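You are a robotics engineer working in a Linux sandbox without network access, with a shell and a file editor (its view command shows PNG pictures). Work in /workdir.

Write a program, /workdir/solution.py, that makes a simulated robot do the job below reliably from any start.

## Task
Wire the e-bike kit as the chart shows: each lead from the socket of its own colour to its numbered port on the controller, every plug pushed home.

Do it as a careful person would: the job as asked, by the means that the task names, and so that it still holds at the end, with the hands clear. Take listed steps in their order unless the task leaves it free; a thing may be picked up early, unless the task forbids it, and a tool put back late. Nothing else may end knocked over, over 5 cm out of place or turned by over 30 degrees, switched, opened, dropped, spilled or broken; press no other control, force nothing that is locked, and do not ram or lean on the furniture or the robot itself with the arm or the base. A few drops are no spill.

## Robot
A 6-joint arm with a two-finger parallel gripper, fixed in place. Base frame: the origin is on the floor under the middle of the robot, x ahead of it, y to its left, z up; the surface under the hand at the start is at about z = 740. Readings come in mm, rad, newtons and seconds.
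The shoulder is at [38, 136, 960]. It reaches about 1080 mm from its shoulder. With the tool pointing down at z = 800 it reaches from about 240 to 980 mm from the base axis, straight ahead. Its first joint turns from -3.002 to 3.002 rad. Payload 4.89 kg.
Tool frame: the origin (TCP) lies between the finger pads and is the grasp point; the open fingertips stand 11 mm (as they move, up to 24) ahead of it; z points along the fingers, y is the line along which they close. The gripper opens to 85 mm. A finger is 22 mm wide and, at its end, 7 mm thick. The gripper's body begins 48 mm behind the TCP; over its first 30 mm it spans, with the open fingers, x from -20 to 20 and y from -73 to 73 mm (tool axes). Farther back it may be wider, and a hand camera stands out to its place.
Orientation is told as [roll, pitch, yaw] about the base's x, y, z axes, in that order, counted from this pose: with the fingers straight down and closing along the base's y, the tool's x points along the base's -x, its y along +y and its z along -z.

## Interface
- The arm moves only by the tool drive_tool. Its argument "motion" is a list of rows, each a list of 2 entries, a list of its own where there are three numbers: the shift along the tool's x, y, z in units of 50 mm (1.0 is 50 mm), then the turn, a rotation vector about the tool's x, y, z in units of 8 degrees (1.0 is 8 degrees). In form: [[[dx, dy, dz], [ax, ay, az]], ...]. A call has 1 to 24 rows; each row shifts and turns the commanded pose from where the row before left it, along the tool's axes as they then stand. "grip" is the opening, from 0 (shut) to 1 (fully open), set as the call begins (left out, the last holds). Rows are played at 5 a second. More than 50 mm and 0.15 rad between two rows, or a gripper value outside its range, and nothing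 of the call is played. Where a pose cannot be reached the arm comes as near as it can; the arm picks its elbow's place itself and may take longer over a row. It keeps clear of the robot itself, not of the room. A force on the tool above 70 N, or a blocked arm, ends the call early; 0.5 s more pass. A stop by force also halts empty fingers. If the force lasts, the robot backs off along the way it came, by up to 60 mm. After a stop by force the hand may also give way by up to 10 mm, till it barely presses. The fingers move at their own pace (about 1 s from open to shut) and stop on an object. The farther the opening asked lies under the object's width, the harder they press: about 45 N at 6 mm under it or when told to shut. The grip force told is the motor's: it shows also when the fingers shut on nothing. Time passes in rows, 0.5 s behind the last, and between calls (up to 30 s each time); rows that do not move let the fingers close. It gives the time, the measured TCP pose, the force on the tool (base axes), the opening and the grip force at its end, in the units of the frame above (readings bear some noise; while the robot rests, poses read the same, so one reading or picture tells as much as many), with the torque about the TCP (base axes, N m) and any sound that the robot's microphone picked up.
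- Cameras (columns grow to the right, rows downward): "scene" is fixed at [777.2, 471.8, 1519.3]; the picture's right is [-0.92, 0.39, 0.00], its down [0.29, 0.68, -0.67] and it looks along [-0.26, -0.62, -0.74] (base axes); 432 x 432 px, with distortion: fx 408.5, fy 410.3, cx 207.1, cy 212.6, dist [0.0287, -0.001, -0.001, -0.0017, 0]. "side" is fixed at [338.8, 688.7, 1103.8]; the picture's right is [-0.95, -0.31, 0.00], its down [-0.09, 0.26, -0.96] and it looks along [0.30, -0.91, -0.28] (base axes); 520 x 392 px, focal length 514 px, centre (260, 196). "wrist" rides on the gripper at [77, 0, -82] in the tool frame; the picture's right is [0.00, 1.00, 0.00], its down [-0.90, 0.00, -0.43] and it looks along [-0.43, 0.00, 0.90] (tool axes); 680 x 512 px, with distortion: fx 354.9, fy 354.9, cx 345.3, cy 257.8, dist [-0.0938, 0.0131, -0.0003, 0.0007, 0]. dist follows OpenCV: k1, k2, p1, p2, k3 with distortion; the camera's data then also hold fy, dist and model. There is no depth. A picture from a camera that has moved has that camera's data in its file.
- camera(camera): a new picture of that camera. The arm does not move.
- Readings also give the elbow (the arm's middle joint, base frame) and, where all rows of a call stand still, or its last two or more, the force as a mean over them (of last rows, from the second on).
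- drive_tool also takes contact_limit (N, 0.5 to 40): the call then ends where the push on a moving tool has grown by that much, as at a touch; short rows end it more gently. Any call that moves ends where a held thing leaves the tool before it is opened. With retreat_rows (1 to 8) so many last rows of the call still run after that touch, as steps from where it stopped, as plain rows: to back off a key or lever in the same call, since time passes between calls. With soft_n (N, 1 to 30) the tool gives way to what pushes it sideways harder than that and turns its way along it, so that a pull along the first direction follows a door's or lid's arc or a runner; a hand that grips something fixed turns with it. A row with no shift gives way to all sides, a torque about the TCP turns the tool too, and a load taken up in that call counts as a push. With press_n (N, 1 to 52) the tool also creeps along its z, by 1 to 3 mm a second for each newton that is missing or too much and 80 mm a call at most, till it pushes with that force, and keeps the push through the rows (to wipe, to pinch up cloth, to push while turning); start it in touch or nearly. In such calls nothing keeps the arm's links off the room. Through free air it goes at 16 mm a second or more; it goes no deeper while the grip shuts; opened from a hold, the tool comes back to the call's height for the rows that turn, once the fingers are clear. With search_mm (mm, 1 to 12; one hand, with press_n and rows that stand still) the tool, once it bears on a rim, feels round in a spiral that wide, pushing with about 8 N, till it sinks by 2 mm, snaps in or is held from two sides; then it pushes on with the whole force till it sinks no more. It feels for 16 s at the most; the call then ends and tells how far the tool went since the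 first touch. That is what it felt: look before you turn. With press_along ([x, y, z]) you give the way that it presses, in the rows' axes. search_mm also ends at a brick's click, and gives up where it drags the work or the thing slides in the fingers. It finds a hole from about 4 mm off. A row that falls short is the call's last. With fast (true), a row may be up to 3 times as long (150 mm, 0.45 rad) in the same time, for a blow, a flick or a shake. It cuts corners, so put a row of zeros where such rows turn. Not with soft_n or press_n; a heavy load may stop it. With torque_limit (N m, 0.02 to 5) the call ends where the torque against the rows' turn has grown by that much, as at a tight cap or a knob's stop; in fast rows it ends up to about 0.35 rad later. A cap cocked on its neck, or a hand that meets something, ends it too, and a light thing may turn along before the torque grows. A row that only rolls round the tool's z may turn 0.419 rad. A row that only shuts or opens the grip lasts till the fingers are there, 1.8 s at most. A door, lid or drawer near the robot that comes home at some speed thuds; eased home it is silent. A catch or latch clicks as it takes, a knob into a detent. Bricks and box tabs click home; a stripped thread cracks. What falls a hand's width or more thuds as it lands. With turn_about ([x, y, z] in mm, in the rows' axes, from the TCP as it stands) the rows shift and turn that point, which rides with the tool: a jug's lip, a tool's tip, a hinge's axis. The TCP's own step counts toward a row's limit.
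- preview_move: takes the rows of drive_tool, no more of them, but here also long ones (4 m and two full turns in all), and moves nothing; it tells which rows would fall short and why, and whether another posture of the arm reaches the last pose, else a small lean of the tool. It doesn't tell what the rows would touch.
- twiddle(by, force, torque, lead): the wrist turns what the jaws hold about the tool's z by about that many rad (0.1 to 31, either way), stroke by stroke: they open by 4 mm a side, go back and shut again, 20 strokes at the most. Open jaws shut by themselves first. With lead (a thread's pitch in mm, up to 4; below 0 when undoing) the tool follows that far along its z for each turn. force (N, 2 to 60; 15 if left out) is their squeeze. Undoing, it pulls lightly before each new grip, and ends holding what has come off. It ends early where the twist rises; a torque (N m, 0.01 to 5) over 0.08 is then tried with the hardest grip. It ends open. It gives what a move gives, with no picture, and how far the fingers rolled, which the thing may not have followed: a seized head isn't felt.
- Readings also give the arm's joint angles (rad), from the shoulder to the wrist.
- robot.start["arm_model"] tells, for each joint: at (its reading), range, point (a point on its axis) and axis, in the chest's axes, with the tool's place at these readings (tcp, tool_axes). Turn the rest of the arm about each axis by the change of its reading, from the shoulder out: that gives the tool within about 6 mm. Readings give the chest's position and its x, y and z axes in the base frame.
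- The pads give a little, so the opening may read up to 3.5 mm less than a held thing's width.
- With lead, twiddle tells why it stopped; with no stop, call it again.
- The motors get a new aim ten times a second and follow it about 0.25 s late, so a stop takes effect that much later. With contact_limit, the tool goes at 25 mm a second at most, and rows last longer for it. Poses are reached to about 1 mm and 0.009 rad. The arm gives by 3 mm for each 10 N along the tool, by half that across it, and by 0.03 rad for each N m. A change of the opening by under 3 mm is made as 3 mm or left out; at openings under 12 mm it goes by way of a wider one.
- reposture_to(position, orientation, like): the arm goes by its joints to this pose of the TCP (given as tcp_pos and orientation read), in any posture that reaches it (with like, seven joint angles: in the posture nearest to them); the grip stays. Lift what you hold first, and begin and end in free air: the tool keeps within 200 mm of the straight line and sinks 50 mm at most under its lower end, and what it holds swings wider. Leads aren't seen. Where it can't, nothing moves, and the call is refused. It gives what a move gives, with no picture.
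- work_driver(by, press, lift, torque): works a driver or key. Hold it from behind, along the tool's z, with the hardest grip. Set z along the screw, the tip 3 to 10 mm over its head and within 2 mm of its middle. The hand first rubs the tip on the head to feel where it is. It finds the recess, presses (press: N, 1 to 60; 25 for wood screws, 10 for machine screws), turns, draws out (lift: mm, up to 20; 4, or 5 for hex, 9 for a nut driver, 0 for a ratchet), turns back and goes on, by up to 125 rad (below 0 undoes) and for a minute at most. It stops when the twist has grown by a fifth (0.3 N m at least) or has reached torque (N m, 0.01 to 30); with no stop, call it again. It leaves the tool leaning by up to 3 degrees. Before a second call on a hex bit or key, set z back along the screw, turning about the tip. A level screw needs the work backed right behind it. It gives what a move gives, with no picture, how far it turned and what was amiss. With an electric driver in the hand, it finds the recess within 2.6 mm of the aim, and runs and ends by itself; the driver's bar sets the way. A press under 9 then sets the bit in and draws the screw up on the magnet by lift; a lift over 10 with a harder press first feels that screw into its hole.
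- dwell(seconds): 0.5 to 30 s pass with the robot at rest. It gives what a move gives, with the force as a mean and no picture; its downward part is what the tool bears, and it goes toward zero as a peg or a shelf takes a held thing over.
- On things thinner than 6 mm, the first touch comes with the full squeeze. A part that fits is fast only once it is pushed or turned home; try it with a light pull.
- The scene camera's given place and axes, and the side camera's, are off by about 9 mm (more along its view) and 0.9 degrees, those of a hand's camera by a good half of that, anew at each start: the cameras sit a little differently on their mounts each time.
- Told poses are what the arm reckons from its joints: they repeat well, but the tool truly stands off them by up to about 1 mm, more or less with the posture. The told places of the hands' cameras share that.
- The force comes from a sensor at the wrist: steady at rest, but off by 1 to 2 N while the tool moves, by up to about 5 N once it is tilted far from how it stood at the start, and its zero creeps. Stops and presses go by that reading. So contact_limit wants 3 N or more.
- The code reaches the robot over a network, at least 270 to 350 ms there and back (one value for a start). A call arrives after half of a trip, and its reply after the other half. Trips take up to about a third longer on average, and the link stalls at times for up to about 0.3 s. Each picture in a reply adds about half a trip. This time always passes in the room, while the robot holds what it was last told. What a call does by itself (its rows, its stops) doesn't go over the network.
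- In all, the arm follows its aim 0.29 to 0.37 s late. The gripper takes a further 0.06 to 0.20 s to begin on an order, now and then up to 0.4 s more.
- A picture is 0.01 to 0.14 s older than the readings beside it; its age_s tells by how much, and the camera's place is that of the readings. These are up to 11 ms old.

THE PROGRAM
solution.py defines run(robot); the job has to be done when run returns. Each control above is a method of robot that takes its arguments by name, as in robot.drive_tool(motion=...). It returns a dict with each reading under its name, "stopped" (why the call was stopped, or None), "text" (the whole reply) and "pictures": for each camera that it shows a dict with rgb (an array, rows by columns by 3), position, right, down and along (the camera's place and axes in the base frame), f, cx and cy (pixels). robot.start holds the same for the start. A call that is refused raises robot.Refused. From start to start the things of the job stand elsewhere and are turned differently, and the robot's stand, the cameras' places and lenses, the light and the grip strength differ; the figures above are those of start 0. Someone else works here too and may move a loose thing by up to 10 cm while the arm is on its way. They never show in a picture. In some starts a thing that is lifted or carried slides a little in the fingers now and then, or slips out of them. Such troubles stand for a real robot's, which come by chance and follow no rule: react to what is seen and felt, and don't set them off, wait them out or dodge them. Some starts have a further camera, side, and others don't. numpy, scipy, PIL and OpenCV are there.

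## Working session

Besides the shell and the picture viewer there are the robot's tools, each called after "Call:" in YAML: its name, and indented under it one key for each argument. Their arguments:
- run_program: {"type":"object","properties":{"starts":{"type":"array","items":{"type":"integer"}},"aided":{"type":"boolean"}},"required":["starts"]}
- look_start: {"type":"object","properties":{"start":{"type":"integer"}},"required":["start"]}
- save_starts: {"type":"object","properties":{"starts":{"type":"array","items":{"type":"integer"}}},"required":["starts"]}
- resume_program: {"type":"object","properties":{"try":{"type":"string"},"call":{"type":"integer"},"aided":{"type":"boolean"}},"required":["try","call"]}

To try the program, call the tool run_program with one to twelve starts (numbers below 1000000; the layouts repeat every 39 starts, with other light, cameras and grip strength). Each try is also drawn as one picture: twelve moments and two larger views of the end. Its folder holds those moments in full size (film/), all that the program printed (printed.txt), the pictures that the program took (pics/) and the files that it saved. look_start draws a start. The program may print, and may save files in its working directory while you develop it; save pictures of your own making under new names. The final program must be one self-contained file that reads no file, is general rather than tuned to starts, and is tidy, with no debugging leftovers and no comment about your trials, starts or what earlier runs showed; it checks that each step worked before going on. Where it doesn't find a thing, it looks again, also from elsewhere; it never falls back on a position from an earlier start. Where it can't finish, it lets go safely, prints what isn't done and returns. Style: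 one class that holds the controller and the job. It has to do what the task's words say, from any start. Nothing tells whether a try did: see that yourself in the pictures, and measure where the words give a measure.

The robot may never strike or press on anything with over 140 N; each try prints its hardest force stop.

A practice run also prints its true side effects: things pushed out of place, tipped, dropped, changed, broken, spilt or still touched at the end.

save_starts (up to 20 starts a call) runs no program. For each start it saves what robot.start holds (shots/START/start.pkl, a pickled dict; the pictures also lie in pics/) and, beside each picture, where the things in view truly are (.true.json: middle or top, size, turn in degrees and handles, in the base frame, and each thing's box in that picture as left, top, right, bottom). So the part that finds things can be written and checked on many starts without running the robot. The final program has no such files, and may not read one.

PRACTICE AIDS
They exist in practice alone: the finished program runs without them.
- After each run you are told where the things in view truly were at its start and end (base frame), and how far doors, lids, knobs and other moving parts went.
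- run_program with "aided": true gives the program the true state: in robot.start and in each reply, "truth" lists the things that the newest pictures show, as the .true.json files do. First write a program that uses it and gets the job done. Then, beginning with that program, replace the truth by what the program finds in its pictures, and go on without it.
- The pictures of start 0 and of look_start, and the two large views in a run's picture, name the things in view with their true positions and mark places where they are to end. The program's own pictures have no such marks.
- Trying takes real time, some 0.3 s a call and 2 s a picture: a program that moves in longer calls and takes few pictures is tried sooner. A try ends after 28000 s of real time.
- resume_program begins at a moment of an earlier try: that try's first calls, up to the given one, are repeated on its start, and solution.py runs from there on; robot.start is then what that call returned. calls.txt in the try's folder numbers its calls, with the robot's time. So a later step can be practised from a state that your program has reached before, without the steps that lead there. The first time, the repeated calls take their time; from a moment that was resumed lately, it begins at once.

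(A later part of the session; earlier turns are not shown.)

```bash
cd /workdir && cat src/a_geo.py src/b_chart.py src/b_see.py
```

```text
import itertools
from types import SimpleNamespace

import cv2
import numpy as np
from scipy import ndimage
from scipy.optimize import least_squares, linear_sum_assignment
from scipy.spatial.transform import Rotation

# The kit, in mm. Its frame lies on the table under the middle port: x towards the sockets, z up.
PORTS = np.array([[0.0, 96.0 - 32.0 * i, 46.0] for i in range(7)])
SOCKETS = np.array([[105.0, 156.0 - 52.0 * i, 34.0] for i in range(7)])
HOLES = np.vstack([PORTS, SOCKETS])
FITTINGS = np.array([
    [(-47, -190, 0), (283, 190, 12)],       # board
    [(-37, -123, 0), (29, 123, 46)],        # controller
    [(91, -170, 0), (119, 170, 34)],        # sockets
    [(155, -178, 0), (195, 75, 30)],        # rear light and sensors
    [(226, -192, 0), (266, 192, 84)],       # handlebar
    [(216, -14, 60), (276, 28, 112)],       # lamp
    [(214, 68, 60), (266, 138, 99)],        # display
    [(192, 150, 52), (230, 178, 80)],       # brake lever's hinge
    [(188, 165, 55), (203, 239, 71)],       # brake lever
    *[[(281 + 25 * i, -220, 0), (470, 220, 43 * (i + 1))] for i in range(6)]], float)   # leaning chart
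WIRED_SPACE = np.array([(-25, -200, 0), (190, 230, 175)], float)        # what the loops of wired leads take up
UP = np.array([0.0, 0.0, 1.0])
PLUG_RADIUS, PLUG_HALF, PIN_RADIUS, CABLE_RADIUS = 5.5, 24.0, 2.5, 2.2
SEAT = 10.0     # how deep a plug's tip sits when it is home
CRUISE = 230.0  # the hand's height at which it passes over the wired leads
HANG = 335.0    # the hand's height at which a held lead hangs clear of the table
FALL = 75.0     # how far to the side of its port a lead's loose end comes down
WORK_SPOTS = np.array([(-125, -60), (-125, -130), (-125, 10)])      # on the table in front of the board
PARK_SPOTS = np.array([(x, y) for x in (-130, -80, -30, 20, 70) for y in (-360, 360)])      # beside it

# The hand, in mm in the tool's frame.
HAND_DOWN = np.diag([-1.0, 1.0, -1.0])
EYE = np.array([77.0, 0.0, -82.0])
FINGER_END, FINGER_HALF = 23.5, 11.0
HAND_BALLS = np.array([(86, 12, -97, 20), (86, -12, -97, 20), (55, 0, -110, 16), (-35, 15, -97, 22), (-35, -15, -97, 22),
                       (0, 0, -115, 45), (0, 0, -170, 44), (0, 42, -62, 22), (0, -42, -62, 22), (0, 0, -70, 26),
                       (0, 35, -35, 18), (0, -35, -35, 18), (0, 13, -10, 12), (0, -13, -10, 12)], float)
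OPEN_GRIPPER = np.array([[(-12, 41, -30), (12, 52, 12)], [(-12, -52, -30), (12, -41, 12)], [(-15, 40, -60), (15, 70, -26)],
                         [(-15, -70, -60), (15, -40, -26)], [(-20, -75, -70), (20, 75, -50)]], float)


# ---------------------------------------------------------------- geometry

def turn(axis, degrees):
    return Rotation.from_euler(axis, degrees, degrees=True).as_matrix()


def unit(v):
    return v / np.maximum(np.linalg.norm(v, axis=-1, keepdims=True), 1e-9)


def wrap(degrees):
    return (degrees + 180.0) % 360.0 - 180.0


def direction(heading, pitch=0.0):
    """Unit vector of a heading about z and a pitch below the level, in degrees."""
    h, p = np.radians(heading), np.radians(pitch)
    return np.array([np.cos(h) * np.cos(p), np.sin(h) * np.cos(p), -np.sin(p)])


def hand_axes(heading, tilt, roll=0.0):
    """Tool axes with the camera's side towards `heading` and the fingers swung that way by `tilt`."""
    return turn("ZYX", [heading + 180.0, tilt, roll]) @ HAND_DOWN


def hand_angles(axes):
    """The heading, tilt and roll of tool axes."""
    return Rotation.from_matrix(axes @ HAND_DOWN).as_euler("ZYX", degrees=True) + [180, 0, 0]


def pose_with(point, at, heading, tilt, roll=0.0):
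    """The pose (x, y, z, heading, tilt, roll) that brings a point of the tool's frame to `at`."""
    return np.r_[at - hand_axes(heading, tilt, roll) @ point, heading, tilt, roll]


def shifted(pose, by):
    return np.r_[pose[:3] + by, pose[3:]]


def box(x, y, z):
    return np.array([x, y, z], float).T


def corners(bounds):
    return np.array(list(itertools.product(*bounds.T)))


def placed(frame, points):
    """Points of a frame (x, y, z, yaw) in the axes that the frame is given in."""
    return np.asarray(points, float) @ turn("z", frame[3]).T + frame[:3]


def level_grid(low, high, z, step=1.0):
    x, y = np.meshgrid(np.arange(low[0], high[0], step), np.arange(low[1], high[1], step), indexing="ij")
    return np.stack([x, y, np.full_like(x, z)], axis=-1)


# ---------------------------------------------------------------- pictures

def make_view(picture, mount, frame=np.zeros(4)):
    """A picture with its camera, corrected by `mount` (shift, turn) and expressed in `frame`."""
    u, _, vt = np.linalg.svd(np.array([picture["right"], picture["down"], picture["along"]]).T)
    axes, back = u @ vt, turn("z", -frame[3])
    return SimpleNamespace(
        picture=picture, rgb=picture["rgb"],
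        eye=back @ (np.array(picture["position"]) + axes @ mount[:3] - frame[:3]),
        axes=back @ axes @ Rotation.from_rotvec(mount[3:]).as_matrix(),
        focal=np.array([picture["f"], picture.get("fy", picture["f"])]),
        centre=np.array([picture["cx"], picture["cy"]]),
        dist=np.array(picture.get("dist", np.zeros(5)), float))


def project(view, points):
    q = (points - view.eye) @ view.axes
    depth = np.maximum(q[..., 2], 1.0)
    x, y = np.clip(q[..., 0] / depth, -3, 3), np.clip(q[..., 1] / depth, -3, 3)
    k1, k2, p1, p2, k3 = view.dist
    r2 = np.minimum(x * x + y * y, 2.5)
    gain = 1 + r2 * (k1 + r2 * (k2 + r2 * k3))
    u = x * gain + 2 * p1 * x * y + p2 * (r2 + 2 * x * x)
    v = y * gain + 2 * p2 * x * y + p1 * (r2 + 2 * y * y)
    return np.stack([u, v], axis=-1) * view.focal + view.centre


def sample(view, image, points):
    """The image's values where a 2-D array of points shows in the view; zero outside of it."""
    return cv2.remap(np.asarray(image, np.float32), project(view, points).astype(np.float32), None, cv2.INTER_LINEAR)


def peaks(score, floor, size):
    cells = np.argwhere((score == ndimage.maximum_filter(score, size)) & (score > floor))
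    return cells[np.argsort(-score[tuple(cells.T)])]


# ---------------------------------------------------------------- the board

def dark_spots(view, grid, dark, light):
    """How much darker than all around it a ring of radii `dark` is, at each point of a 1 mm grid."""
    level = np.log(sample(view, view.rgb.max(axis=2), grid) + 8.0)
    x, y = np.mgrid[-15:16, -15:16]
    radius, sector = np.hypot(x, y), (np.degrees(np.arctan2(y, x)) % 360) // 60

    def mean(mask):
        return cv2.filter2D(level, -1, (mask / mask.sum()).astype(np.float32))

    around = [mean((radius >= light[0]) & (radius <= light[1]) & (sector == k)) for k in range(6)]
    return np.clip(np.min(around, axis=0) - mean((radius >= dark[0]) & (radius <= dark[1])), 0, 0.6)


def find_board(view, low, high, table_z, yaws):
    """The frame (x, y, z, yaw) at which the pattern of holes fits the picture best, or None."""
    ports = dark_spots(view, level_grid(low, high, table_z + PORTS[0, 2]), (4.5, 8), (10.5, 13))
    sockets = dark_spots(view, level_grid(low, high, table_z + SOCKETS[0, 2]), (0, 2.5), (6, 10))
    seeds = peaks(ports, 0.25, 15)[:150]
    maps = np.array([ndimage.maximum_filter(m, 5) + 0.2 * m for m in (ports, sockets)])
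    best, best_score = None, 3.5
    for yaw, port in itertools.product(yaws, PORTS if len(seeds) else []):
        offsets = (HOLES - port) @ turn("z", yaw).T
        cells = np.clip(np.round(seeds[:, None] + offsets[:, :2]).astype(int), 0, np.array(ports.shape) - 1)
        scores = maps[np.arange(14) // 7, cells[..., 0], cells[..., 1]].sum(axis=1)
        if scores.max() > best_score:
            best_score = scores.max()
            best = np.r_[low + seeds[scores.argmax()] + offsets[3, :2], table_z, yaw]
    return best


def centre_hole(view, hole, is_port):
    """The middle of the round mark near `hole`, on that hole's level, or None if it doesn't show whole."""
    radius = 9.0 if is_port else 3.4
    angles = np.linspace(0, 2 * np.pi, 36, endpoint=False)
    spokes = np.stack([np.cos(angles), np.sin(angles), 0 * angles], axis=1)
    level = np.log(view.rgb.max(axis=2) + 20.0)
    hole = np.array(hole, float)
    for reach in (3.3, 2.5, 1.8):
        radii = np.arange(radius - reach, radius + reach, 0.05)
        profile = sample(view, level, hole + spokes[:, None] * radii[:, None])
        slope = ndimage.gaussian_filter1d(profile, 10, axis=1, order=1, mode="nearest")
        edge = radii[slope.argmax(axis=1)]
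        design, weight = np.c_[spokes[:, :2], np.ones(36)], np.ones(36)
        for _ in range(6):
            circle = np.linalg.lstsq(design * weight[:, None], edge * weight, rcond=None)[0]
            miss = np.abs(design @ circle - edge)
            weight = 1 / np.hypot(1, miss / 0.3)
        hole[:2] += circle[:2]
    whole = (miss < 0.4).mean() > 0.75 and abs(circle[2] - radius) < 0.8 and np.hypot(*circle[:2]) < 0.4
    return hole if whole and np.median(slope.max(axis=1)) > 0.004 else None


def shows_empty(view, hole):
    return dark_spots(view, level_grid(hole - 8, hole + 9, hole[2]), (0, 2), (4, 5))[7:10, 7:10].max() > 0.36


def calibrate(sightings, frame):
    """The hand camera's mounting error and the board's frame from (picture, hole numbers, pixels) sightings."""
    def misses(x):
        pixels = [(project(make_view(picture, x[:6], x[6:]), HOLES[ids]) - seen).ravel()
                  for picture, ids, seen in sightings]
        return np.concatenate(pixels + [x[:3] / 12.0, x[3:6] / 0.02])

    fit = least_squares(misses, np.r_[np.zeros(6), frame], loss="soft_l1", f_scale=0.6, x_scale="jac")
    return fit.x[:6], fit.x[6:], np.sqrt(np.mean(fit.fun ** 2))


# ---------------------------------------------------------------- the chart

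def glyphs(view, grid):
    """The dark marks of a numeral's size on a 0.5 mm grid, each as its place and its normalised shape."""
    grey = sample(view, view.rgb.max(axis=2), grid)
    ink = 1 - (grey + 1) / (cv2.morphologyEx(grey, cv2.MORPH_CLOSE, np.ones((21, 21), np.uint8)) + 1)
    found = []
    for rows, columns in ndimage.find_objects(ndimage.label(ink > 0.35)[0]):
        patch = ink[rows, columns]
        if 22 < patch.shape[0] < 48 and 8 < patch.shape[1] < 36:
            shape = cv2.GaussianBlur(cv2.resize(patch, (16, 24), interpolation=cv2.INTER_AREA), (0, 0), 0.8).ravel()
            found.append((grid[rows, columns].mean(axis=(0, 1)), unit(shape - shape.mean())))
    return found


def port_labels(views):
    """The shape of the numeral beside each port, or None if one of them shows in no view."""
    marks = [mark for view in views for mark in glyphs(view, level_grid((-36, -118), (-10, 118), PORTS[0, 2], 0.5))]
    shapes = [[shape for place, shape in marks if abs(place[1] - port[1]) < 6] for port in PORTS]
    return np.array([unit(np.median(same, axis=0)) for same in shapes]) if all(shapes) else None


def read_chart(view, labels, palette):
    """For each socket the port that the chart gives to its colour, or None if the chart isn't clear."""
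    sheet = level_grid((50, -220), (300, -90), 0, 0.5) @ turn("y", -60).T + [291, 0, 0]
    marks = glyphs(view, sheet)
    if len(marks) < 7:
        return None
    match = labels @ np.array([shape for _, shape in marks]).T
    ports, chosen = linear_sum_assignment(-match)
    places = np.array([marks[i][0] for i in chosen])
    if match[ports, chosen].min() < 0.7 or np.ptp(places[:, 1]) > 12:
        return None
    drawn = sample(view, view.rgb, places[:, None] + [[0, y, 0] for y in range(30, 41)])
    unlike = np.linalg.norm(palette.tints[:, None] - unit(np.median(drawn, axis=1)), axis=2)
    sockets, ports = linear_sum_assignment(unlike)
    return ports if unlike[sockets, ports].max() < 0.2 else None


# ---------------------------------------------------------------- colours

def ramp(values, low, high):
    return np.clip((values - low) / (high - low), 0, 1)


def hue_and_saturation(rgb):
    rgb = np.asarray(rgb, np.float32)
    return cv2.cvtColor(rgb, cv2.COLOR_RGB2HSV)[..., 0], np.ptp(rgb, axis=-1) / (rgb.max(axis=-1) + 6)


def greenness(rgb):
    return np.log(rgb + 12) @ [-0.5, 1, -0.5]


def typical_colour(views, points):
    """The median colour of the points in all views, leaving out overexposed ones where that is possible."""
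    colours = np.concatenate([sample(view, view.rgb, points).reshape(-1, 3) for view in views])
    colours = colours[colours.max(axis=1) > 40]
    sound = colours[colours.max(axis=1) < 248]
    return np.median(200 * unit(sound if len(sound) > 5 else colours), axis=0)


def read_palette(views):
    """The colours of the sockets and the table, from views in the kit's frame. The palest socket serves as white."""
    ring = np.array([[9 * direction(heading) for heading in range(0, 360, 30)]])
    tints = np.array([typical_colour(views, socket + ring) for socket in SOCKETS])
    pale = int(np.argmin(np.ptp(tints, axis=1)))
    white = tints[pale] / tints[pale].max()
    hue, saturation = hue_and_saturation(tints[None] / white)
    table = greenness(typical_colour(views, level_grid((-200, -110), (-70, 110), 0, 5)) / white)
    return SimpleNamespace(pale=pale, white=white, tints=unit(tints), hue=hue[0], saturation=saturation[0], table=table)


def colour_map(view, palette, lead):
    """For each pixel, from 0 to 1, how much it looks like the lead of that socket's colour."""
    rgb = cv2.GaussianBlur((view.rgb / palette.white).astype(np.float32), (0, 0), 0.6)
    hue, saturation = hue_and_saturation(rgb)
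    if lead == palette.pale:
        level = np.log(rgb[..., 2] + 12)
        relief = cv2.morphologyEx(level, cv2.MORPH_TOPHAT, cv2.getStructuringElement(cv2.MORPH_ELLIPSE, (55, 55)))
        likeness = ramp(greenness(rgb) / palette.table, 0.7, 0.4) * ramp(saturation, 0.4, 0.3) * (0.5 + 0.5 * ramp(relief, 0.15, 0.45))
    else:
        rivals = wrap(np.delete(palette.hue, [lead, palette.pale]) - palette.hue[lead])
        below, above = max(rivals[rivals < 0].max(initial=-60), -60) / 2, min(rivals[rivals > 0].min(initial=60), 60) / 2
        off = wrap(hue - palette.hue[lead])
        likeness = (off > below) * (off < above) * ramp(saturation / palette.saturation[lead], 0.45, 0.72)
    return cv2.GaussianBlur(likeness.astype(np.float32), (0, 0), 0.7)


# ---------------------------------------------------------------- plugs

# Half of a plug's outline, from its middle: along (towards the pin), across, whether on the front face, weight.
OUTLINE = np.array([(u, 5.75, 0, 1.0) for u in np.linspace(-10.5, 13.0, 7)]
                   + [(-16, 4.2, 0, 1.3), (-19, 3.7, 0, 1.3), (-22, 3.3, 0, 1.3), (-26.5, 2.1, 0, 1.3)]
                   + [(15.3, t, 1, 2.0) for t in (1.5, 3.0, 3.8)])
OUTLINE = np.vstack([OUTLINE, OUTLINE * [1, -1, 1, 1]])


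def outline_values(view, likeness, centres, axes, offsets):
    """The colour map along the outlines of plugs, `offsets` mm outside of them: (plugs, offsets, outline)."""
    along, across, front, _ = OUTLINE.T
    ray = unit(centres - view.eye)
    side = unit(np.cross(axes, ray))
    offsets = np.array(offsets)[:, None]
    bulge = np.abs((axes * ray).sum(axis=1))[:, None, None] * np.sqrt(np.maximum(25 - across ** 2, 0))
    points = (centres[:, None, None] + along[:, None] * axes[:, None, None]
              + (across + (1 - front) * np.sign(across) * offsets)[..., None] * side[:, None, None]
              + (front * (bulge + offsets))[..., None] * np.cross(ray, side)[:, None, None])
    return ndimage.map_coordinates(likeness, np.moveaxis(project(view, points)[..., ::-1], -1, 0), order=1)


def outline_scores(views, maps, centres, axes, margin):
    """How well plugs fit each view, up to 1: (plugs, views)."""
    values = np.stack([outline_values(v, m, centres, axes, [-margin, margin]) for v, m in zip(views, maps)], axis=1)
    return np.average(values[:, :, 0] - values[:, :, 1], axis=-1, weights=OUTLINE[:, 3])


def fit_plug(views, maps, centre, axis, flat):
    """The plug near a guess whose outline fits best. A `flat` one keeps its height and stays level."""
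    offsets = np.array([-1.4, -0.7, 0.0, 0.7, 1.4])
    wanted = np.array([1.0, 0.85, 0.5, 0.15, 0.0])[:, None]
    side = unit(np.cross(axis + [1e-6, 0, 0], UP))
    moves = np.array([[1, 0, 0, 0, 0, 0], [0, 1, 0, 0, 0, 0], [0, 0, 0, *side / 15],
                      [0, 0, 1, 0, 0, 0], [0, 0, 0, *np.cross(side, axis) / 15]])[:3 if flat else 5]

    def pose(x):
        change = x @ moves
        return (centre + change[:3])[None], unit(axis + change[3:])[None]

    def misses(x):
        return np.concatenate([(outline_values(v, m, *pose(x), offsets) - wanted).ravel() for v, m in zip(views, maps)]
                              + [0.02 * x])

    def slopes(x):
        return np.array([(misses(x + step) - misses(x - step)) / 0.5 for step in 0.25 * np.eye(len(x))]).T

    centres, axes = pose(least_squares(misses, np.zeros(len(moves)), slopes, loss="soft_l1", f_scale=0.4,
                                       max_nfev=25, xtol=1e-3).x)
    x, y, z = axes[0]
    return SimpleNamespace(centre=centres[0], axis=axes[0], flat=flat, radius=PLUG_RADIUS,
                           heading=np.degrees(np.arctan2(y, x)), pitch=-np.degrees(np.arcsin(z)),
                           score=outline_scores(views, maps, centres, axes, 1.8).mean())


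def find_plugs(views, maps, low, high, flat):
    """Plugs within a box that show in all views, the clearest first. Unless `flat` on the table, they need two views."""
    heights = [PLUG_RADIUS] if flat else np.arange(max(low[2], PLUG_RADIUS), high[2], 2.5)
    cells = np.concatenate([level_grid(low, high, z, 2.5).reshape(-1, 3) for z in heights])
    for view, likeness in zip(views, maps):
        solid = cv2.morphologyEx((likeness > 0.4).astype(np.uint8), cv2.MORPH_CLOSE, np.ones((3, 3), np.uint8))
        depth = ndimage.map_coordinates(cv2.distanceTransform(solid, cv2.DIST_L2, 5), project(view, cells).T[::-1], order=1)
        cells = cells[depth * ((cells - view.eye) @ view.axes[:, 2]) / view.focal[0] > 3.8]
    ways = np.array([direction(heading, pitch) for pitch in ([0] if flat else range(-40, 81, 20))
                     for heading in np.linspace(0, 360, int(30 * np.cos(np.radians(pitch))), endpoint=False)])
    cells = cells[::len(cells) * len(ways) // 60000 + 1]
    scores = np.array([outline_scores(views, maps, cells, np.tile(way, (len(cells), 1)), 2.2).mean(axis=1) for way in ways])
    plugs = []
    for _ in range(6):
        if scores.max(initial=0) < 0.4:
            break
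        way, cell = np.unravel_index(scores.argmax(), scores.shape)
        plugs.append(fit_plug(views, maps, cells[cell], ways[way], flat))
        scores[np.outer(ways @ ways[way] > 0, np.linalg.norm(cells - cells[cell], axis=1) < 10)] = 0
    return sorted((plug for plug in plugs if plug.score > 0.67), key=lambda plug: -plug.score)


def loose_plugs(views, maps, near, count, seated):
    """Up to `count` distinct plugs round a place, other than the seated ones. With two, flat ones are the likelier."""
    def merit(plug):
        nearly_flat = abs(plug.pitch) < 15 and plug.centre[2] < 2 * PLUG_RADIUS
        return plug.score - (count > 1 and not plug.flat) * (0.12 if nearly_flat else 0.04)

    found = [plug for flat in (True, False) for plug in find_plugs(views, maps, near - 140, near + [140, 140, 100], flat)]
    plugs = []
    for plug in sorted(found, key=merit, reverse=True):
        if not (any(overlap(view, plug, better) for better in plugs for view in views)
                or any(all(overlap(view, plug, other) for view in views) for other in seated)):
            plugs.append(plug)
    return plugs[:count]


def overlap(view, plug, other):
    """Whether two plugs would cover each other in the view."""
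    apart = view.eye + unit(plug.centre - view.eye) * np.linalg.norm(other.centre - view.eye) - other.centre
    return abs(apart @ unit(np.cross(other.axis, other.centre - view.eye))) < 8 and np.linalg.norm(apart) < 26


def finger_lanes(part, views, clutter, back):
    """How far out of its way a finger has to go, left and right of a plug or cable, `back` mm behind its middle."""
    along, out = np.arange(-FINGER_HALF, FINGER_HALF) - back, part.radius + np.arange(2.5, 30)
    left = direction(part.heading + 90)
    lanes = []
    for side in (left, -left):
        points = (part.centre + along[:, None] * part.axis + out[:, None, None] * side) * [1, 1, 0] + 3 * UP
        taken = np.min([sample(view, image, points) for view, image in zip(views, clutter)], axis=0)
        blocked = np.convolve((taken > 0.55).sum(axis=1), np.ones(8), "valid") > 3
        lanes.append(np.argmin(np.r_[blocked, False]))
    return np.array(lanes)


def curl_side(plug, partners, views, maps):
    """1 if the rest of the lead lies to the plug's left, else -1."""
    if partners:
        return 1 if (partners[0].centre - plug.centre) @ direction(plug.heading + 90) > 0 else -1
    grid = level_grid((-150, -110), (30, 110), 3 - plug.centre[2])
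    points = placed(np.r_[plug.centre, plug.heading], grid)
    cover = np.max([sample(view, image, points) for view, image in zip(views, maps)], axis=0)
    return 1 if (cover * grid[..., 1]).sum() > 0 else -1


def solid_parts(plan, least):
    """Where a colour map on a 1 mm grid shows pieces as thick as a cable and of at least that area."""
    pieces = ndimage.label(ndimage.grey_opening(plan, (3, 3)) > 0.55)[0]
    return (pieces > 0) & (np.bincount(pieces.ravel())[pieces] > least)


def crossings(plans, lead):
    """For each lead, over how many square mm it hides the given one. `plans` are their colour maps on a 1 mm grid."""
    solid, gaps = np.array([solid_parts(plan, 120) for plan in plans]), np.zeros(plans.shape[1:], bool)
    for reach, heading in itertools.product((5, 8, 12), range(0, 180, 12)):
        step = np.round(reach * direction(heading)[:2]).astype(int)
        gaps |= np.roll(solid[lead], step, (0, 1)) & np.roll(solid[lead], -step, (0, 1))
    return (solid & gaps & (plans[lead] < 0.3)).sum(axis=(1, 2))


def rod(centre, heading, radius):
    return SimpleNamespace(centre=centre, heading=heading, axis=direction(heading), radius=radius)


def cable_stretches(plan, grid):
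    """Some places and headings along a cable, from its colour map on a 1 mm grid."""
    xx, xy, yy = (ndimage.gaussian_filter(plan, 2.5, order=order) for order in ((2, 0), (1, 1), (0, 2)))
    ridge = np.hypot(xx - yy, 2 * xy) * solid_parts(plan, 200)
    stretches = []
    for cell in map(tuple, peaks(ridge, 0.055, 1)):
        if all(np.linalg.norm(grid[cell] - other.centre) > 12 for other in stretches):
            stretches.append(rod(grid[cell], np.degrees(np.arctan2(2 * xy[cell], xx[cell] - yy[cell])) / 2, CABLE_RADIUS))
    return stretches


def blank_out(view, image, shape):
    """Clears the image where the convex hull of the points shows."""
    points = np.linspace(shape[:, None], shape[None], 9).reshape(-1, 3)
    points = points[unit(points - view.eye) @ view.axes[:, 2] > 0.45]
    if len(points):
        cv2.fillConvexPoly(image, cv2.convexHull(project(view, points).round().astype(np.int32)), 0)
```

Call:
run_program:
  starts: [43,42,41,56]
  aided: true

```text
start 43: the program ran to its end; ended at 1796 s after 779 calls; force stops 0; side effects: none; picture: runs/021_start43/film.png
truly, at the start (base frame, mm): red lead middle [449.0, -367.0, 743.0]; red plug middle [397.0, -284.0, 746.0], turned 21.0 degrees; red plug middle [435.0, -270.0, 746.0], turned 21.0 degrees; green lead middle [593.0, 284.0, 743.0]; green plug middle [574.0, 189.0, 746.0], turned 1.0 degrees; green plug middle [614.0, 189.0, 746.0], turned 1.0 degrees; purple lead middle [668.0, -452.0, 743.0]; purple plug middle [700.0, -360.0, 746.0], turned -30.0 degrees; purple plug middle [735.0, -381.0, 746.0], turned -30.0 degrees; blue lead middle [475.0, 253.0, 743.0]; blue plug middle [419.0, 174.0, 746.0], turned -23.0 degrees; blue plug middle [455.0,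 158.0, 746.0], turned -23.0 degrees; white lead middle [847.0, 302.0, 743.0]; white plug middle [792.0, 222.0, 746.0], turned -22.0 degrees; white plug middle [829.0, 207.0, 746.0], turned -22.0 degrees; yellow lead middle [703.0, 267.0, 743.0]
truly, at the end (base frame, mm): red lead middle [568.0, 46.0, 847.0]; red plug middle [642.0, 76.0, 788.0], turned 122.0 degrees; red plug middle [537.0, -48.0, 800.0], turned -10.0 degrees; green lead middle [601.0, 51.0, 870.0]; green plug middle [538.0, 16.0, 800.0], turned 126.0 degrees; green plug middle [642.0, 24.0, 788.0], turned -66.0 degrees; purple lead middle [582.0, -29.0, 849.0]; purple plug middle [642.0, -28.0, 788.0], turned 130.0 degrees; purple plug middle [537.0, -112.0, 800.0], turned -10.0 degrees; blue lead middle [624.0, -18.0, 854.0]; blue plug middle [537.0, -16.0, 800.0], turned 175.0 degrees; blue plug middle [642.0, -80.0, 788.0], turned -144.0 degrees; white lead middle [585.0, -118.0, 844.0]; white plug middle [642.0, -132.0, 788.0], turned -100.0 degrees; white plug middle [537.0, -176.0, 800.0], turned -169.0 degrees; yellow lead middle [618.0, -115.0, 840.0]

start 42: the program ran to its end; ended at 1672 s after 756 calls; force stops 0; side effects: none; picture: runs/021_start42/film.png
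truly, at the start (base frame, mm): red lead middle [591.0, -522.0, 743.0]; red plug middle [563.0, -428.0, 746.0], turned 5.0 degrees; red plug middle [603.0, -425.0, 746.0], turned 5.0 degrees; green lead middle [644.0, 163.0, 743.0]; green plug middle [626.0, 67.0, 746.0], turned 2.0 degrees; green plug middle [666.0, 69.0, 746.0], turned 2.0 degrees; purple lead middle [743.0, -507.0, 743.0]; purple plug middle [717.0, -414.0, 746.0], turned 4.0 degrees; purple plug middle [757.0, -411.0, 746.0], turned 5.0 degrees; blue lead middle [408.0, 176.0, 743.0]; blue plug middle [439.0, 84.0, 746.0], turned 31.0 degrees; blue plug middle [473.0, 104.0, 746.0], turned 31.0 degrees; white lead middle [830.0, 172.0, 743.0]; white plug middle [850.0, 77.0, 746.0], turned 24.0 degrees; white plug middle [887.0, 93.0, 746.0], turned 25.0 degrees; yellow lead middle [711.0, 215.0, 743.0]
truly, at the end (base frame, mm): red lead middle [623.0, -79.0, 821.0]; red plug middle [692.0, -24.0, 788.0], turned -139.0 degrees; red plug middle [587.0, -148.0, 800.0], turned -141.0 degrees; green lead middle [651.0, -54.0, 874.0]; green plug middle [692.0, -76.0, 788.0], turned 78.0 degrees; green plug middle [587.0, -84.0, 800.0], turned -16.0 degrees; purple lead middle [673.0, -181.0, 812.0]; purple plug middle [587.0, -212.0, 801.0], turned 56.0 degrees; purple plug middle [692.0, -128.0, 788.0], turned 23.0 degrees; blue lead middle [658.0, -106.0, 856.0]; blue plug middle [587.0, -116.0, 800.0], turned -68.0 degrees; blue plug middle [692.0, -180.0, 788.0], turned -81.0 degrees; white lead middle [632.0, -218.0, 842.0]; white plug middle [692.0, -232.0, 788.0], turned -123.0 degrees; white plug middle [587.0, -276.0, 800.0], turned -169.0 degrees; yellow lead middle [671.0, -199.0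, 850.0]

start 41: the program ran to its end; ended at 1770 s after 792 calls; force stops 0; side effects: none; picture: runs/021_start41/film.png
truly, at the start (base frame, mm): red lead middle [632.0, -515.0, 743.0]; red plug middle [607.0, -420.0, 746.0], turned 8.0 degrees; red plug middle [638.0, -422.0, 746.0], turned 9.0 degrees; green lead middle [688.0, 248.0, 743.0]; green plug middle [674.0, 151.0, 746.0], turned 4.0 degrees; green plug middle [714.0, 154.0, 746.0], turned 4.0 degrees; purple lead middle [791.0, -494.0, 743.0]; purple plug middle [761.0, -401.0, 746.0], turned 7.0 degrees; purple plug middle [801.0, -397.0, 746.0], turned 7.0 degrees; blue lead middle [557.0, 251.0, 743.0]; blue plug middle [536.0, 156.0, 746.0], turned 0.0 degrees; blue plug middle [576.0, 156.0, 746.0], turned 0.0 degrees; white lead middle [877.0, 216.0, 743.0]; white plug middle [858.0, 121.0, 746.0], turned 1.0 degrees; white plug middle [898.0, 121.0, 746.0], turned 1.0 degrees; yellow lead middle [793.0, 230.0, 743.0]
truly, at the end (base frame, mm): red lead middle [671.0, -6.0, 848.0]; red plug middle [742.0, 26.0, 788.0], turned 126.0 degrees; red plug middle [637.0, -98.0, 800.0], turned -29.0 degrees; green lead middle [703.0, 5.0, 868.0]; green plug middle [637.0, -34.0, 800.0], turned 160.0 degrees; green plug middle [742.0, -26.0, 788.0], turned -56.0 degrees; purple lead middle [679.0, -81.0, 851.0]; purple plug middle [742.0, -78.0, 788.0], turned 126.0 degrees; purple plug middle [637.0, -162.0, 800.0], turned -11.0 degrees; blue lead middle [720.0, -73.0, 855.0]; blue plug middle [742.0, -131.0, 788.0], turned 100.0 degrees; blue plug middle [637.0, -66.0, 800.0], turned -51.0 degrees; white lead middle [724.0, -198.0, 852.0]; white plug middle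 [742.0, -182.0, 788.0], turned -166.0 degrees; white plug middle [637.0, -226.0, 800.0], turned 52.0 degrees; yellow lead middle [723.0, -166.0, 855.0]

start 56: the program ran to its end; ended at 2261 s after 1020 calls; force stops 0; side effects: none; picture: runs/021_start56/film.png
truly, at the start (base frame, mm): red lead middle [550.0, -301.0, 743.0]; red plug middle [541.0, -204.0, 746.0], turned -6.0 degrees; red plug middle [581.0, -209.0, 746.0], turned -6.0 degrees; green lead middle [742.0, 275.0, 743.0]; green plug middle [734.0, 178.0, 746.0], turned 7.0 degrees; green plug middle [773.0, 183.0, 746.0], turned 8.0 degrees; purple lead middle [869.0, -451.0, 743.0]; purple plug middle [869.0, -354.0, 746.0], turned -11.0 degrees; purple plug middle [908.0, -362.0, 746.0], turned -11.0 degrees; blue lead middle [671.0, 251.0, 743.0]; blue plug middle [651.0, 156.0, 746.0], turned 2.0 degrees; blue plug middle [691.0, 157.0, 746.0], turned 1.0 degrees; white lead middle [930.0, 273.0, 743.0]; white plug middle [889.0, 185.0, 746.0], turned -13.0 degrees; white plug middle [928.0, 176.0, 746.0], turned -13.0 degrees; yellow lead middle [839.0, 294.0, 743.0]
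truly, at the end (base frame, mm): red lead middle [719.0, 46.0, 847.0]; red plug middle [792.0, 76.0, 788.0], turned 125.0 degrees; red plug middle [687.0, -48.0, 800.0], turned -10.0 degrees; green lead middle [750.0, 56.0, 870.0]; green plug middle [687.0, 16.0, 800.0], turned 171.0 degrees; green plug middle [792.0, 24.0, 788.0], turned -64.0 degrees; purple lead middle [723.0, -31.0, 849.0]; purple plug middle [792.0, -28.0, 788.0], turned 149.0 degrees; purple plug middle [687.0, -112.0, 800.0], turned -9.0 degrees; blue lead middle [737.0, -31.0, 849.0]; blue plug middle [687.0, -16.0, 800.0], turned 83.0 degrees; blue plug middle [792.0, -80.0, 788.0], turned -120.0 degrees; white lead middle [761.0, -152.0, 812.0]; white plug middle [792.0, -131.0, 789.0], turned 148.0 degrees; white plug middle [687.0, -176.0, 800.0], turned -111.0 degrees; yellow lead middle [633.0, 401.0, 745.0]
```

```bash
cd /workdir; cat dev/odd.py; python3 dev/odd.py '021_*' | cut -c1-190 | head -230
```

```text
# prints only the unusual steps of runs
import sys,re,glob
for f in [g for a in sys.argv[1:] for g in sorted(glob.glob('runs/'+a+'/printed.txt'))]:
    print('\n==',f[5:-12]); blocks=[[]]; closed=False
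    for l in open(f):
        l=re.sub(r' +',' ',l.replace('array','')).replace('[ ','[').strip()
        if not l: continue
        if closed and re.search(r'\] (red|green|purple|blue|white|yellow|orange|check) ',l): blocks.append([]); closed=False
        blocks[-1].append(l)
        if re.search(' push | lay | recover | check ',l): closed=True
    for b in blocks:
        t=' '.join(b)
        if re.search('UNPLUG|Setback|NONE|CAUGHT|THUD|push 30|Trace|END|check',t) or t.count('FEEL')>1:
            for l in b:
                if not re.search('over|FEEL|NONE',l): l=re.sub(r'\[\(\[.*','',l)
                if 'push' in l and not re.search('push 30|FEEL',t): continue
                print(re.sub(r'(\d\d)\.\d?',r'\1',l).replace(' 5.5]',']').replace(' p-0','')[:150])
        else: print('H'*('HELD' in t)+'f'*('FEEL' in t) or '.',end='')

== 021_start41
[40 p7] [638 -129 740 -0. ] [-3.7 -0.4 -4.5] [2 0 4 1 6 3 5]
[61 p11] red [-29 -290] h97 s1.00 c-1 [1.2 -293] h99 s1.00 c1 23 
[77 p11] held [0.7 -302 75 87 40 0.2] [13 0. 36] 50 11 c 1
[96 p11] DROP (0, 0, 1, 0.9) [-34 35 95 170 -50 0. ] 0.0
[98 p12] over 2 170 [([-128, -39, 10], 66), ([-66, 34, 17], 43)]
Setback: the plug left the fingers.
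[98 p13] recover [-19 35 87 170 -49 0. ] 0.0
H...[362 p31] green [-113 24 12] h175 p24 s0.93 c-1 12 
[377 p31] held [-107 23 81 174 23 -0. ] [14 0. 37 ] 42 12 c 1
[391 p31] DROP (1, 1, 0, 0.95) [102 89 86 260 -42 0. ] 0.0
[393 p32] over 8 260 [([0, 95, 60], 2), ([105, 59, 48], 38)]
Setback: the plug left the fingers.
[393 p33] recover [103 88 78 260 -43 -0.1] 0.0
[404 p33] CAUGHT [95 48 197 259 -12 -0.4] [-0.1, 0.3, -0.9]
[409 p33] CAUGHT [92 55 206 260 -4.9 -0.1] [-0.8, 0.5, -2.0]
[422 p35] green NONE [([0, 95, 60], 4), ([54, 39, 33], 21)]
[430 p37] green NONE [([0, 95, 60], 4), ([54, 39, 33], 21)]
[439 p39] green NONE [([0, 95, 60], 4), ([54, 39, 33], 21)]
[439 p39] UNPLUG 0
[459 p40] out 11
[459 p40] lay [-125 -60]
H....[789 p60] blue [-61 286] h-91 s0.99 c-1 [-101 286] h-91 s0.94 c1 21 
[805 p60] held [-100 301 72 269 55 -0.3] [8.6 0. 42] 35 11 c 1
[815 p60] THUD
[817 p60] DROP (3, 0, 0, 0.9) [-155 74 335 104 10 0. ] 0.0
[828 p61] over 1 170 [([-100, -2, 5], 90), ([-93, 49, 10], 67)]
Setback: the plug left the fingers.
[828 p62] recover [-17 66 92 169 -34 -0.2] 0.0
H.[965 p70] blue [-145 -6.3 5.4] h-176 p-2 s0.98 c1 14 
[980 p70] held [-135 -5.5 74 184 42 0. ] [12 0. 36] 49 12 c 1
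[991 p71] over 10 255 [([104, 0, 64], 2), ([-1, 63, 59], 0)]
Setback: the lead is not in sight.
[1054 p80] recover [-122 333 329 179 9.9 -0.4] 85
[1110 p88] white [259 251] h-90 s0.85 c-1 [219 251] h-89 s0.82 c1 21 
[1127 p88] held [260 268 73 270 54 0.2] [9.2 0. 42] 35 11 c -1
[1145 p88] DROP (4, 0, 1, 0.7) [-68 -102 106 211 -35 0. ] 0.0
[1148 p89] over 6 190 [([-151, -29, 5], 90), ([-100, -82, 5], 90)]
Setback: the plug left the fingers.
[1148 p90] recover [-15 -99 93 189 -35 0.1] 0.0
...[1378 p104] yellow [-156 -61 8.5] h-173 p15 s0.99 c1 16
[1394 p104] held [-144 -59 75 186 40 0. ] [11 0. 39] 35 11 c 1
[1400 p104] THUD
[1401 p104] DROP (5, 1, 0, 0.3) [-41 -15 245 206 35 0. ] 0.0
[1408 p105] over 12 260
Setback: the plug left the fingers.
[1408 p106] recover [102 -117 80 260 -35 0.1] 0.0
.[1506 p113] orange [87 -249] h89 s1.00 c1 [47 -261] h87 s0.99 c-1 22
[1522 p113] held [45 -271 75 86 39 0. ] [13 0. 36] 50 11 c -1
[1544 p113] DROP (6, 0, 1, 0.85) [-49 -67 95 190 -50 0. ] 3.5
[1546 p114] over 5 190
Setback: the plug left the fingers.
[1546 p115] recover [-18 -66 89 189 -50 0.4] 4.0
[1558 p115] THUD
H..[1769 p131] check 14
All seven leads are wired.
[1769 p131] END 14

== 021_start42
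.[118 p14] red [-115 -55 11] h-179 p26 s1.00 c-1 13 
[133 p14] held [-107 -55 81 180 29 0. ] [12 0. 40] 34 12 c 1
[145 p14] DROP (0, 1, 0, 0.8) [109 71 146 280 -34 0. ] 2.9
[148 p15] over 7 280 [([163, 20, 17], 90), ([5, 37, 60], 21)]
Setback: the plug left the fingers.
[148 p16] recover [106 141 81 280 -35 0. ] 2.3
[157 p16] CAUGHT [112 108 157 280 -24 0. ] [-1.7, -0.7, -0.1]
[162 p16] CAUGHT [93 100 186 280 -13 -0.2] [-1.9, -1.3, -1.9]
[177 p18] red NONE [([98, 74, 25], 57), ([1, 33, 63], 4)]
[184 p20] red NONE [([98, 74, 25], 57), ([1, 33, 63], 4)]
[193 p22] red NONE [([98, 74, 25], 57), ([1, 33, 63], 4)]
[193 p22] UNPLUG 2
[213 p23] out 11
[213 p23] lay [-125 -60]
[246 p25] red [-93 -2.8 10] h61 p22 s1.00 c1 [-151 -16] h122 s0.92 c-1 16 
[264 p25] held [-142 -30 71 122 54 0. ] [8.9 0. 42] 35 11 c -1
[281 p26] over 2 190 [([-3, 32, 78], 12), ([-96, 111, 15], 52)]
[286 p26] push 16 True depth 4.4 [-0.8 -0. ] [-3.0, 1.2, 1.6] False 
[288 p26] push 21 True depth 5.6 [-1. -0.] [-3.0, 0.3, 1.9] False 
[291 p26] push 26 True depth 6.3 [-0.3 -0. ] [-0.7, 0.6, 1.6] False 
[295 p26] push 30 True depth 15 [-0.1 0.1] [0.2, 0.4, 1.5] False 
Setback: the plug did not go home.
[295 p27] recover [-17 29 71 190 -35 0. ] 11
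[297 p27] lay [-125 -60]
..[458 p37] green [78 249] h-89 s0.98 c-1 [38 248] h-89 s0.93 c1 23 
[474 p37] held [39 264 71 271 55 0.3] [8.8 0. 42] 34 11 c 1
[482 p37] THUD
[483 p37] DROP (1, 0, 0, 0.6) [-132 255 335 173 10 0. ] 0.0
[496 p38] over 0 170 [([86, 381, 7], 99), ([-9, 342, 5], 90)]
Setback: the plug left the fingers.
[496 p39] recover [-17 98 93 170 -34 0.3] 0.0
..[639 p48] purple [170 -232] h94 s1.00 c1 [130 -235] h94 s1.00 c-1 21 
[656 p48] held [158 -232 73 82 47 0. ] [11 0. 39] 42 11 c 1
[674 p48] DROP (2, 0, 1, 0.8) [-65 -27 99 162 -42 0. ] 0.0
[676 p49] over 4 170 [([-123, -131, 7], 83), ([-59, -36, 16], 46)]
Setback: the plug left the fingers.
[676 p50] recover [-18 -27 90 170 -42 -0.1] 0.0
..[840 p63] blue [-115 285] h-59 s1.00 c-1 [-149 264] h-59 s1.00 c1 21 
[856 p63] held [-156 278 71 300 55 0.4] [8.7 0. 42] 35 11 c 1
[871 p63] THUD
[872 p63] DROP (3, 0, 1, 0.2) [-128 65 191 90 7.5 0. ] 0.0
[878 p64] over 1 170 [([-159, -5, 5], 89), ([-193, -36, 5], 90)]
Setback: the plug left the fingers.
[878 p65] recover [-17 67 93 170 -35 -0.1] 0.0
...[1071 p77] white [-112 -17 12] h-178 p28 s0.93 c-1 4 
[1085 p77] held [-104 -17 82 181 27 0. ] [12 0. 40] 35 12 c -1
[1092 p77] THUD
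[1093 p77] DROP (4, 1, 0, 0.4) [0.4 -104 251 237 31 0. ] 0.0
[1100 p78] over 11 280 [([-69, -43, 17], 43), ([0, -96, 59], 0)]
Setback: the plug left the fingers.
[1100 p79] recover [108 -64 80 280 -35 0.3] 0.0
[1121 p81] white NONE [([-69, -43, 17], 43), ([0, -96, 59], 0)]
[1129 p83] white [-69 -42 18] h178 p54 s0.68 c-1 0 
[1144 p85] white [-69 -42 18] h-176 p47 s0.97 c1 0 
[1163 p85] held [-68 -42 89 183 7.6 0. ] [11 0. 40] 35 11 c -1
[1174 p86] over 11 280 [([104, -50, 65], 2), ([0, -96, 59], 0)]
.[1263 p91] yellow [-157 -70 9.7] h-168 p17 s1.00 c1 14
[1278 p91] held [-146 -67 77 191 37 -0. ] [11 0. 40] 34 11 c 1
[1291 p91] DROP (5, 1, 0, 0.75) [98 -141 176 260 -34 0. ] 0.0
[1293 p92] over 12 260
Setback: the plug left the fingers.
[1293 p93] recover [102 -117 81 260 -34 0.2] 0.0
[1313 p95] yellow NONE
[1320 p97] yellow NONE
[1329 p99] yellow NONE
[1329 p99] UNPLUG 3
[1349 p100] out 11
[1349 p100] lay [-125 -60]
H....[1672 p121] check 14
All seven leads are wired.
[1672 p121] END 14

== 021_start43
[41 p7] [536 -80 740 0.1] [1.3 0.8 6.7] [2 0 4 1 6 3 5]
[63 p11] red [-102 -190] h110 s1.00 c1 [-140 -204] h110 s1.00 c-1 22 
[80 p11] held [-97 -205 72 109 54 -0.3] [8.7 0. 42] 35 11 c 1
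[84 p11] THUD
[86 p11] DROP (0, 0, 0, 0.25) [-97 -205 276 109 20 -0.1] 0.0
[99 p12] over 2 170 [([-123, -227, 6], 90), ([-84, -210, 6], 89)]
Setback: the plug left the fingers.
[99 p13] recover [-18 35 93 170 -34 -0.1] 0.0
..[244 p23] green [76 269] h-90 s0.92 c-1 [36 269] h-90 s0.92 c1 23 
[260 p23] held [36 285 72 269 55 0. ] [8.9 0. 42] 35 11 c 1
[278 p23] DROP (1, 0, 1, 0.6) [-74 106 109 126 -35 0. ] 0.0
[282 p24] over 0 170 [([-51, 83, 19], 39), ([-165, 2, 8], 81)]
Setback: the plug left the fingers.
[282 p25] recover [-17 99 93 170 -35 -0.2] 0.0
[311 p28] green [-51 81 19 ] h122 p46 s1.00 c1 [-175 3. 3.8] h-135 p62 s0.70 c1 20 
[319 p30] green [-51 82 18] h122 p48 s0.99 c1 27 
Setback: the fingers met something beside the plug.
[334 p31] recover [-59 85 58 152 -42 0.4] 35
[358 p33] green [-51 82 19] h122 p48 s0.99 c1 33 
[367 p35] green [-51 82 19] h122 p48 s0.99 c1 32 
Setback: the fingers met something beside the plug.
[383 p36] recover [-57 71 47 160 -3.6 30] 18
...[596 p49] purple [-115 -105 11] h176 p26 s1.00 c-1 15 
[610 p49] held [-107 -105 81 176 28 0. ] [10 0. 41] 35 12 c 1
[617 p49] DROP (2, 1, 0, 0.15) [-64 -46 208 176 37 0. ] 0.0
[626 p50] over 9 280 [([-66, -70, 18], 44), ([0, -31, 60], 0)]
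Setback: the plug left the fingers.
[626 p51] recover [106 37 83 280 -35 -0. ] 0.0
[647 p53] purple NONE [([-66, -70, 18], 44), ([0, -31, 60], 0)]
[655 p55] purple [-65 -70 18] h148 p45 s1.00 c-1 13 
[669 p57] purple [-66 -70 17] h148 p45 s1.00 c-1 19 
[690 p57] held [-64 -71 88 148 9.8 0. ] [12 0. 40] 35 12 c 1
[702 p58] over 9 280 [([105, 54, 66], 0), ([0, -31, 60], 0)]
.[791 p63] blue [-154 -1.9 10 ] h-180 p16 s0.99 c1 17 
[807 p63] held [-143 -1.9 77 180 39 -0. ] [11 0. 40] 34 11 c 1
[814 p63] THUD
[816 p63] DROP (3, 1, 0, 0.55) [47 16 251 260 17 0. ] 0.0
[820 p64] over 10 260 [([0, 65, 60], 0), ([13, -21, 62], 51)]
Setback: the plug left the fingers.
[820 p65] recover [101 -13 82 259 -34 0.2] 0.0
[841 p67] blue NONE [([0, 65, 60], 0), ([13, -21, 62], 51)]
[848 p69] blue NONE [([0, 65, 60], 0), ([13, -21, 62], 51)]
[857 p71] blue NONE [([0, 65, 60], 0), ([13, -21, 62], 51)]
[857 p71] UNPLUG 1
[878 p72] out 11
[878 p72] lay [-125 -60]
H....[1214 p94] yellow [193 255] h-86 s0.97 c-1 [154 251] h-85 s0.97 c1 16
[1231 p94] held [153 267 72 274 55 -0.1] [8.7 0. 42] 34 11 c 1
[1252 p94] DROP (5, 0, 1, 0.95) [-16 3. 94 170 -34 0. ] 12
[1254 p95] over 3 170
[1258 p95] push 16 True depth -6.3 [-0.2 -0.4] [-1.7, 0.9, 2.8] False
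[1275 p95] FEEL 2.5 [-1. 1.9 0.5]
[1293 p95] FEEL 7 [5.8 -1.2 0. ]
Setback: the plug did not find the hole.
[1293 p96] recover [-22 1.9 92 170 -34 -0.7] 11
[1295 p96] lay [-125 -60]
...[1532 p111] orange [-113 10 11] h-170 p25 s0.98 c1 15
[1548 p111] held [-108 11 80 190 22 0. ] [12 0. 36] 42 11 c -1
[1561 p111] DROP (6, 1, 0, 0.95) [102 -171 77 260 -42 0. ] 0.0
[1562 p112] over 13 260
Setback: the plug left the fingers.
[1562 p113] recover [102 -172 78 260 -43 0. ] 0.0
[1583 p115] orange NONE
[1592 p117] orange NONE
[1600 p119] orange NONE
[1600 p119] UNPLUG 5
[1620 p120] out 11
[1620 p120] lay [-125 -60]
..[1795 p131] check 14
All seven leads are wired.
[1795 p131] END 14

== 021_start56
...[232 p20] green [-111 20 11] h176 p27 s0.98 c-1 14 
[247 p20] held [-106 19 80 176 20 0. ] [13 0. 36] 42 12 c 1
[256 p20] DROP (1, 1, 0, 0.45) [24 79 256 246 27 0. ] 0.0
[261 p21] over 8 260 [([0, 97, 59], 0), ([-67, 48, 17], 43)]
Setback: the plug left the fingers.
[261 p22] recover [101 89 76 260 -42 0.2] 0.0
..[417 p32] purple [-108 -108 11] h177 p28 s1.00 c-1 14 
[432 p32] held [-101 -108 81 176 26 -0. ] [10 0. 40] 34 12 c 1
[442 p32] THUD
[444 p32] DROP (2, 1, 0, 0.7) [103 -48 200 280 -27 0. ] 0.0
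[447 p33] over 9 280 [([148, -114, 23], 65), ([0, -31, 59], 0)]
Setback: the plug left the fingers.
[447 p34] recover [106 38 82 280 -34 0. ] 0.0
[468 p36] purple NONE [([148, -114, 23], 65), ([0, -31, 59], 0)]
[476 p38] purple NONE [([148, -114, 23], 65), ([0, -31, 59], 0)]
[485 p40] purple NONE [([148, -114, 23], 65), ([0, -31, 59], 0)]
[485 p40] UNPLUG 4
[504 p41] out 11
[504 p41] lay [-125 -60]
H..[711 p55] blue [5.8 237] h-90 s1.00 c-1 [-33 237] h-89 s0.99 c1 21 
[728 p55] held [-34 252 72 270 55 -0. ] [8.5 0. 41] 35 11 c 1
[749 p55] DROP (3, 0, 1, 0.9) [-16 67 101 170 -35 0. ] 7.2
[750 p56] over 1 170 [([-24, 69, 68], 12), ([-123, -7, 11], 64)]
[756 p56] push 16 True depth -10 [5.3 -2.1] [-0.3, -1.0, 2.5] False 
```

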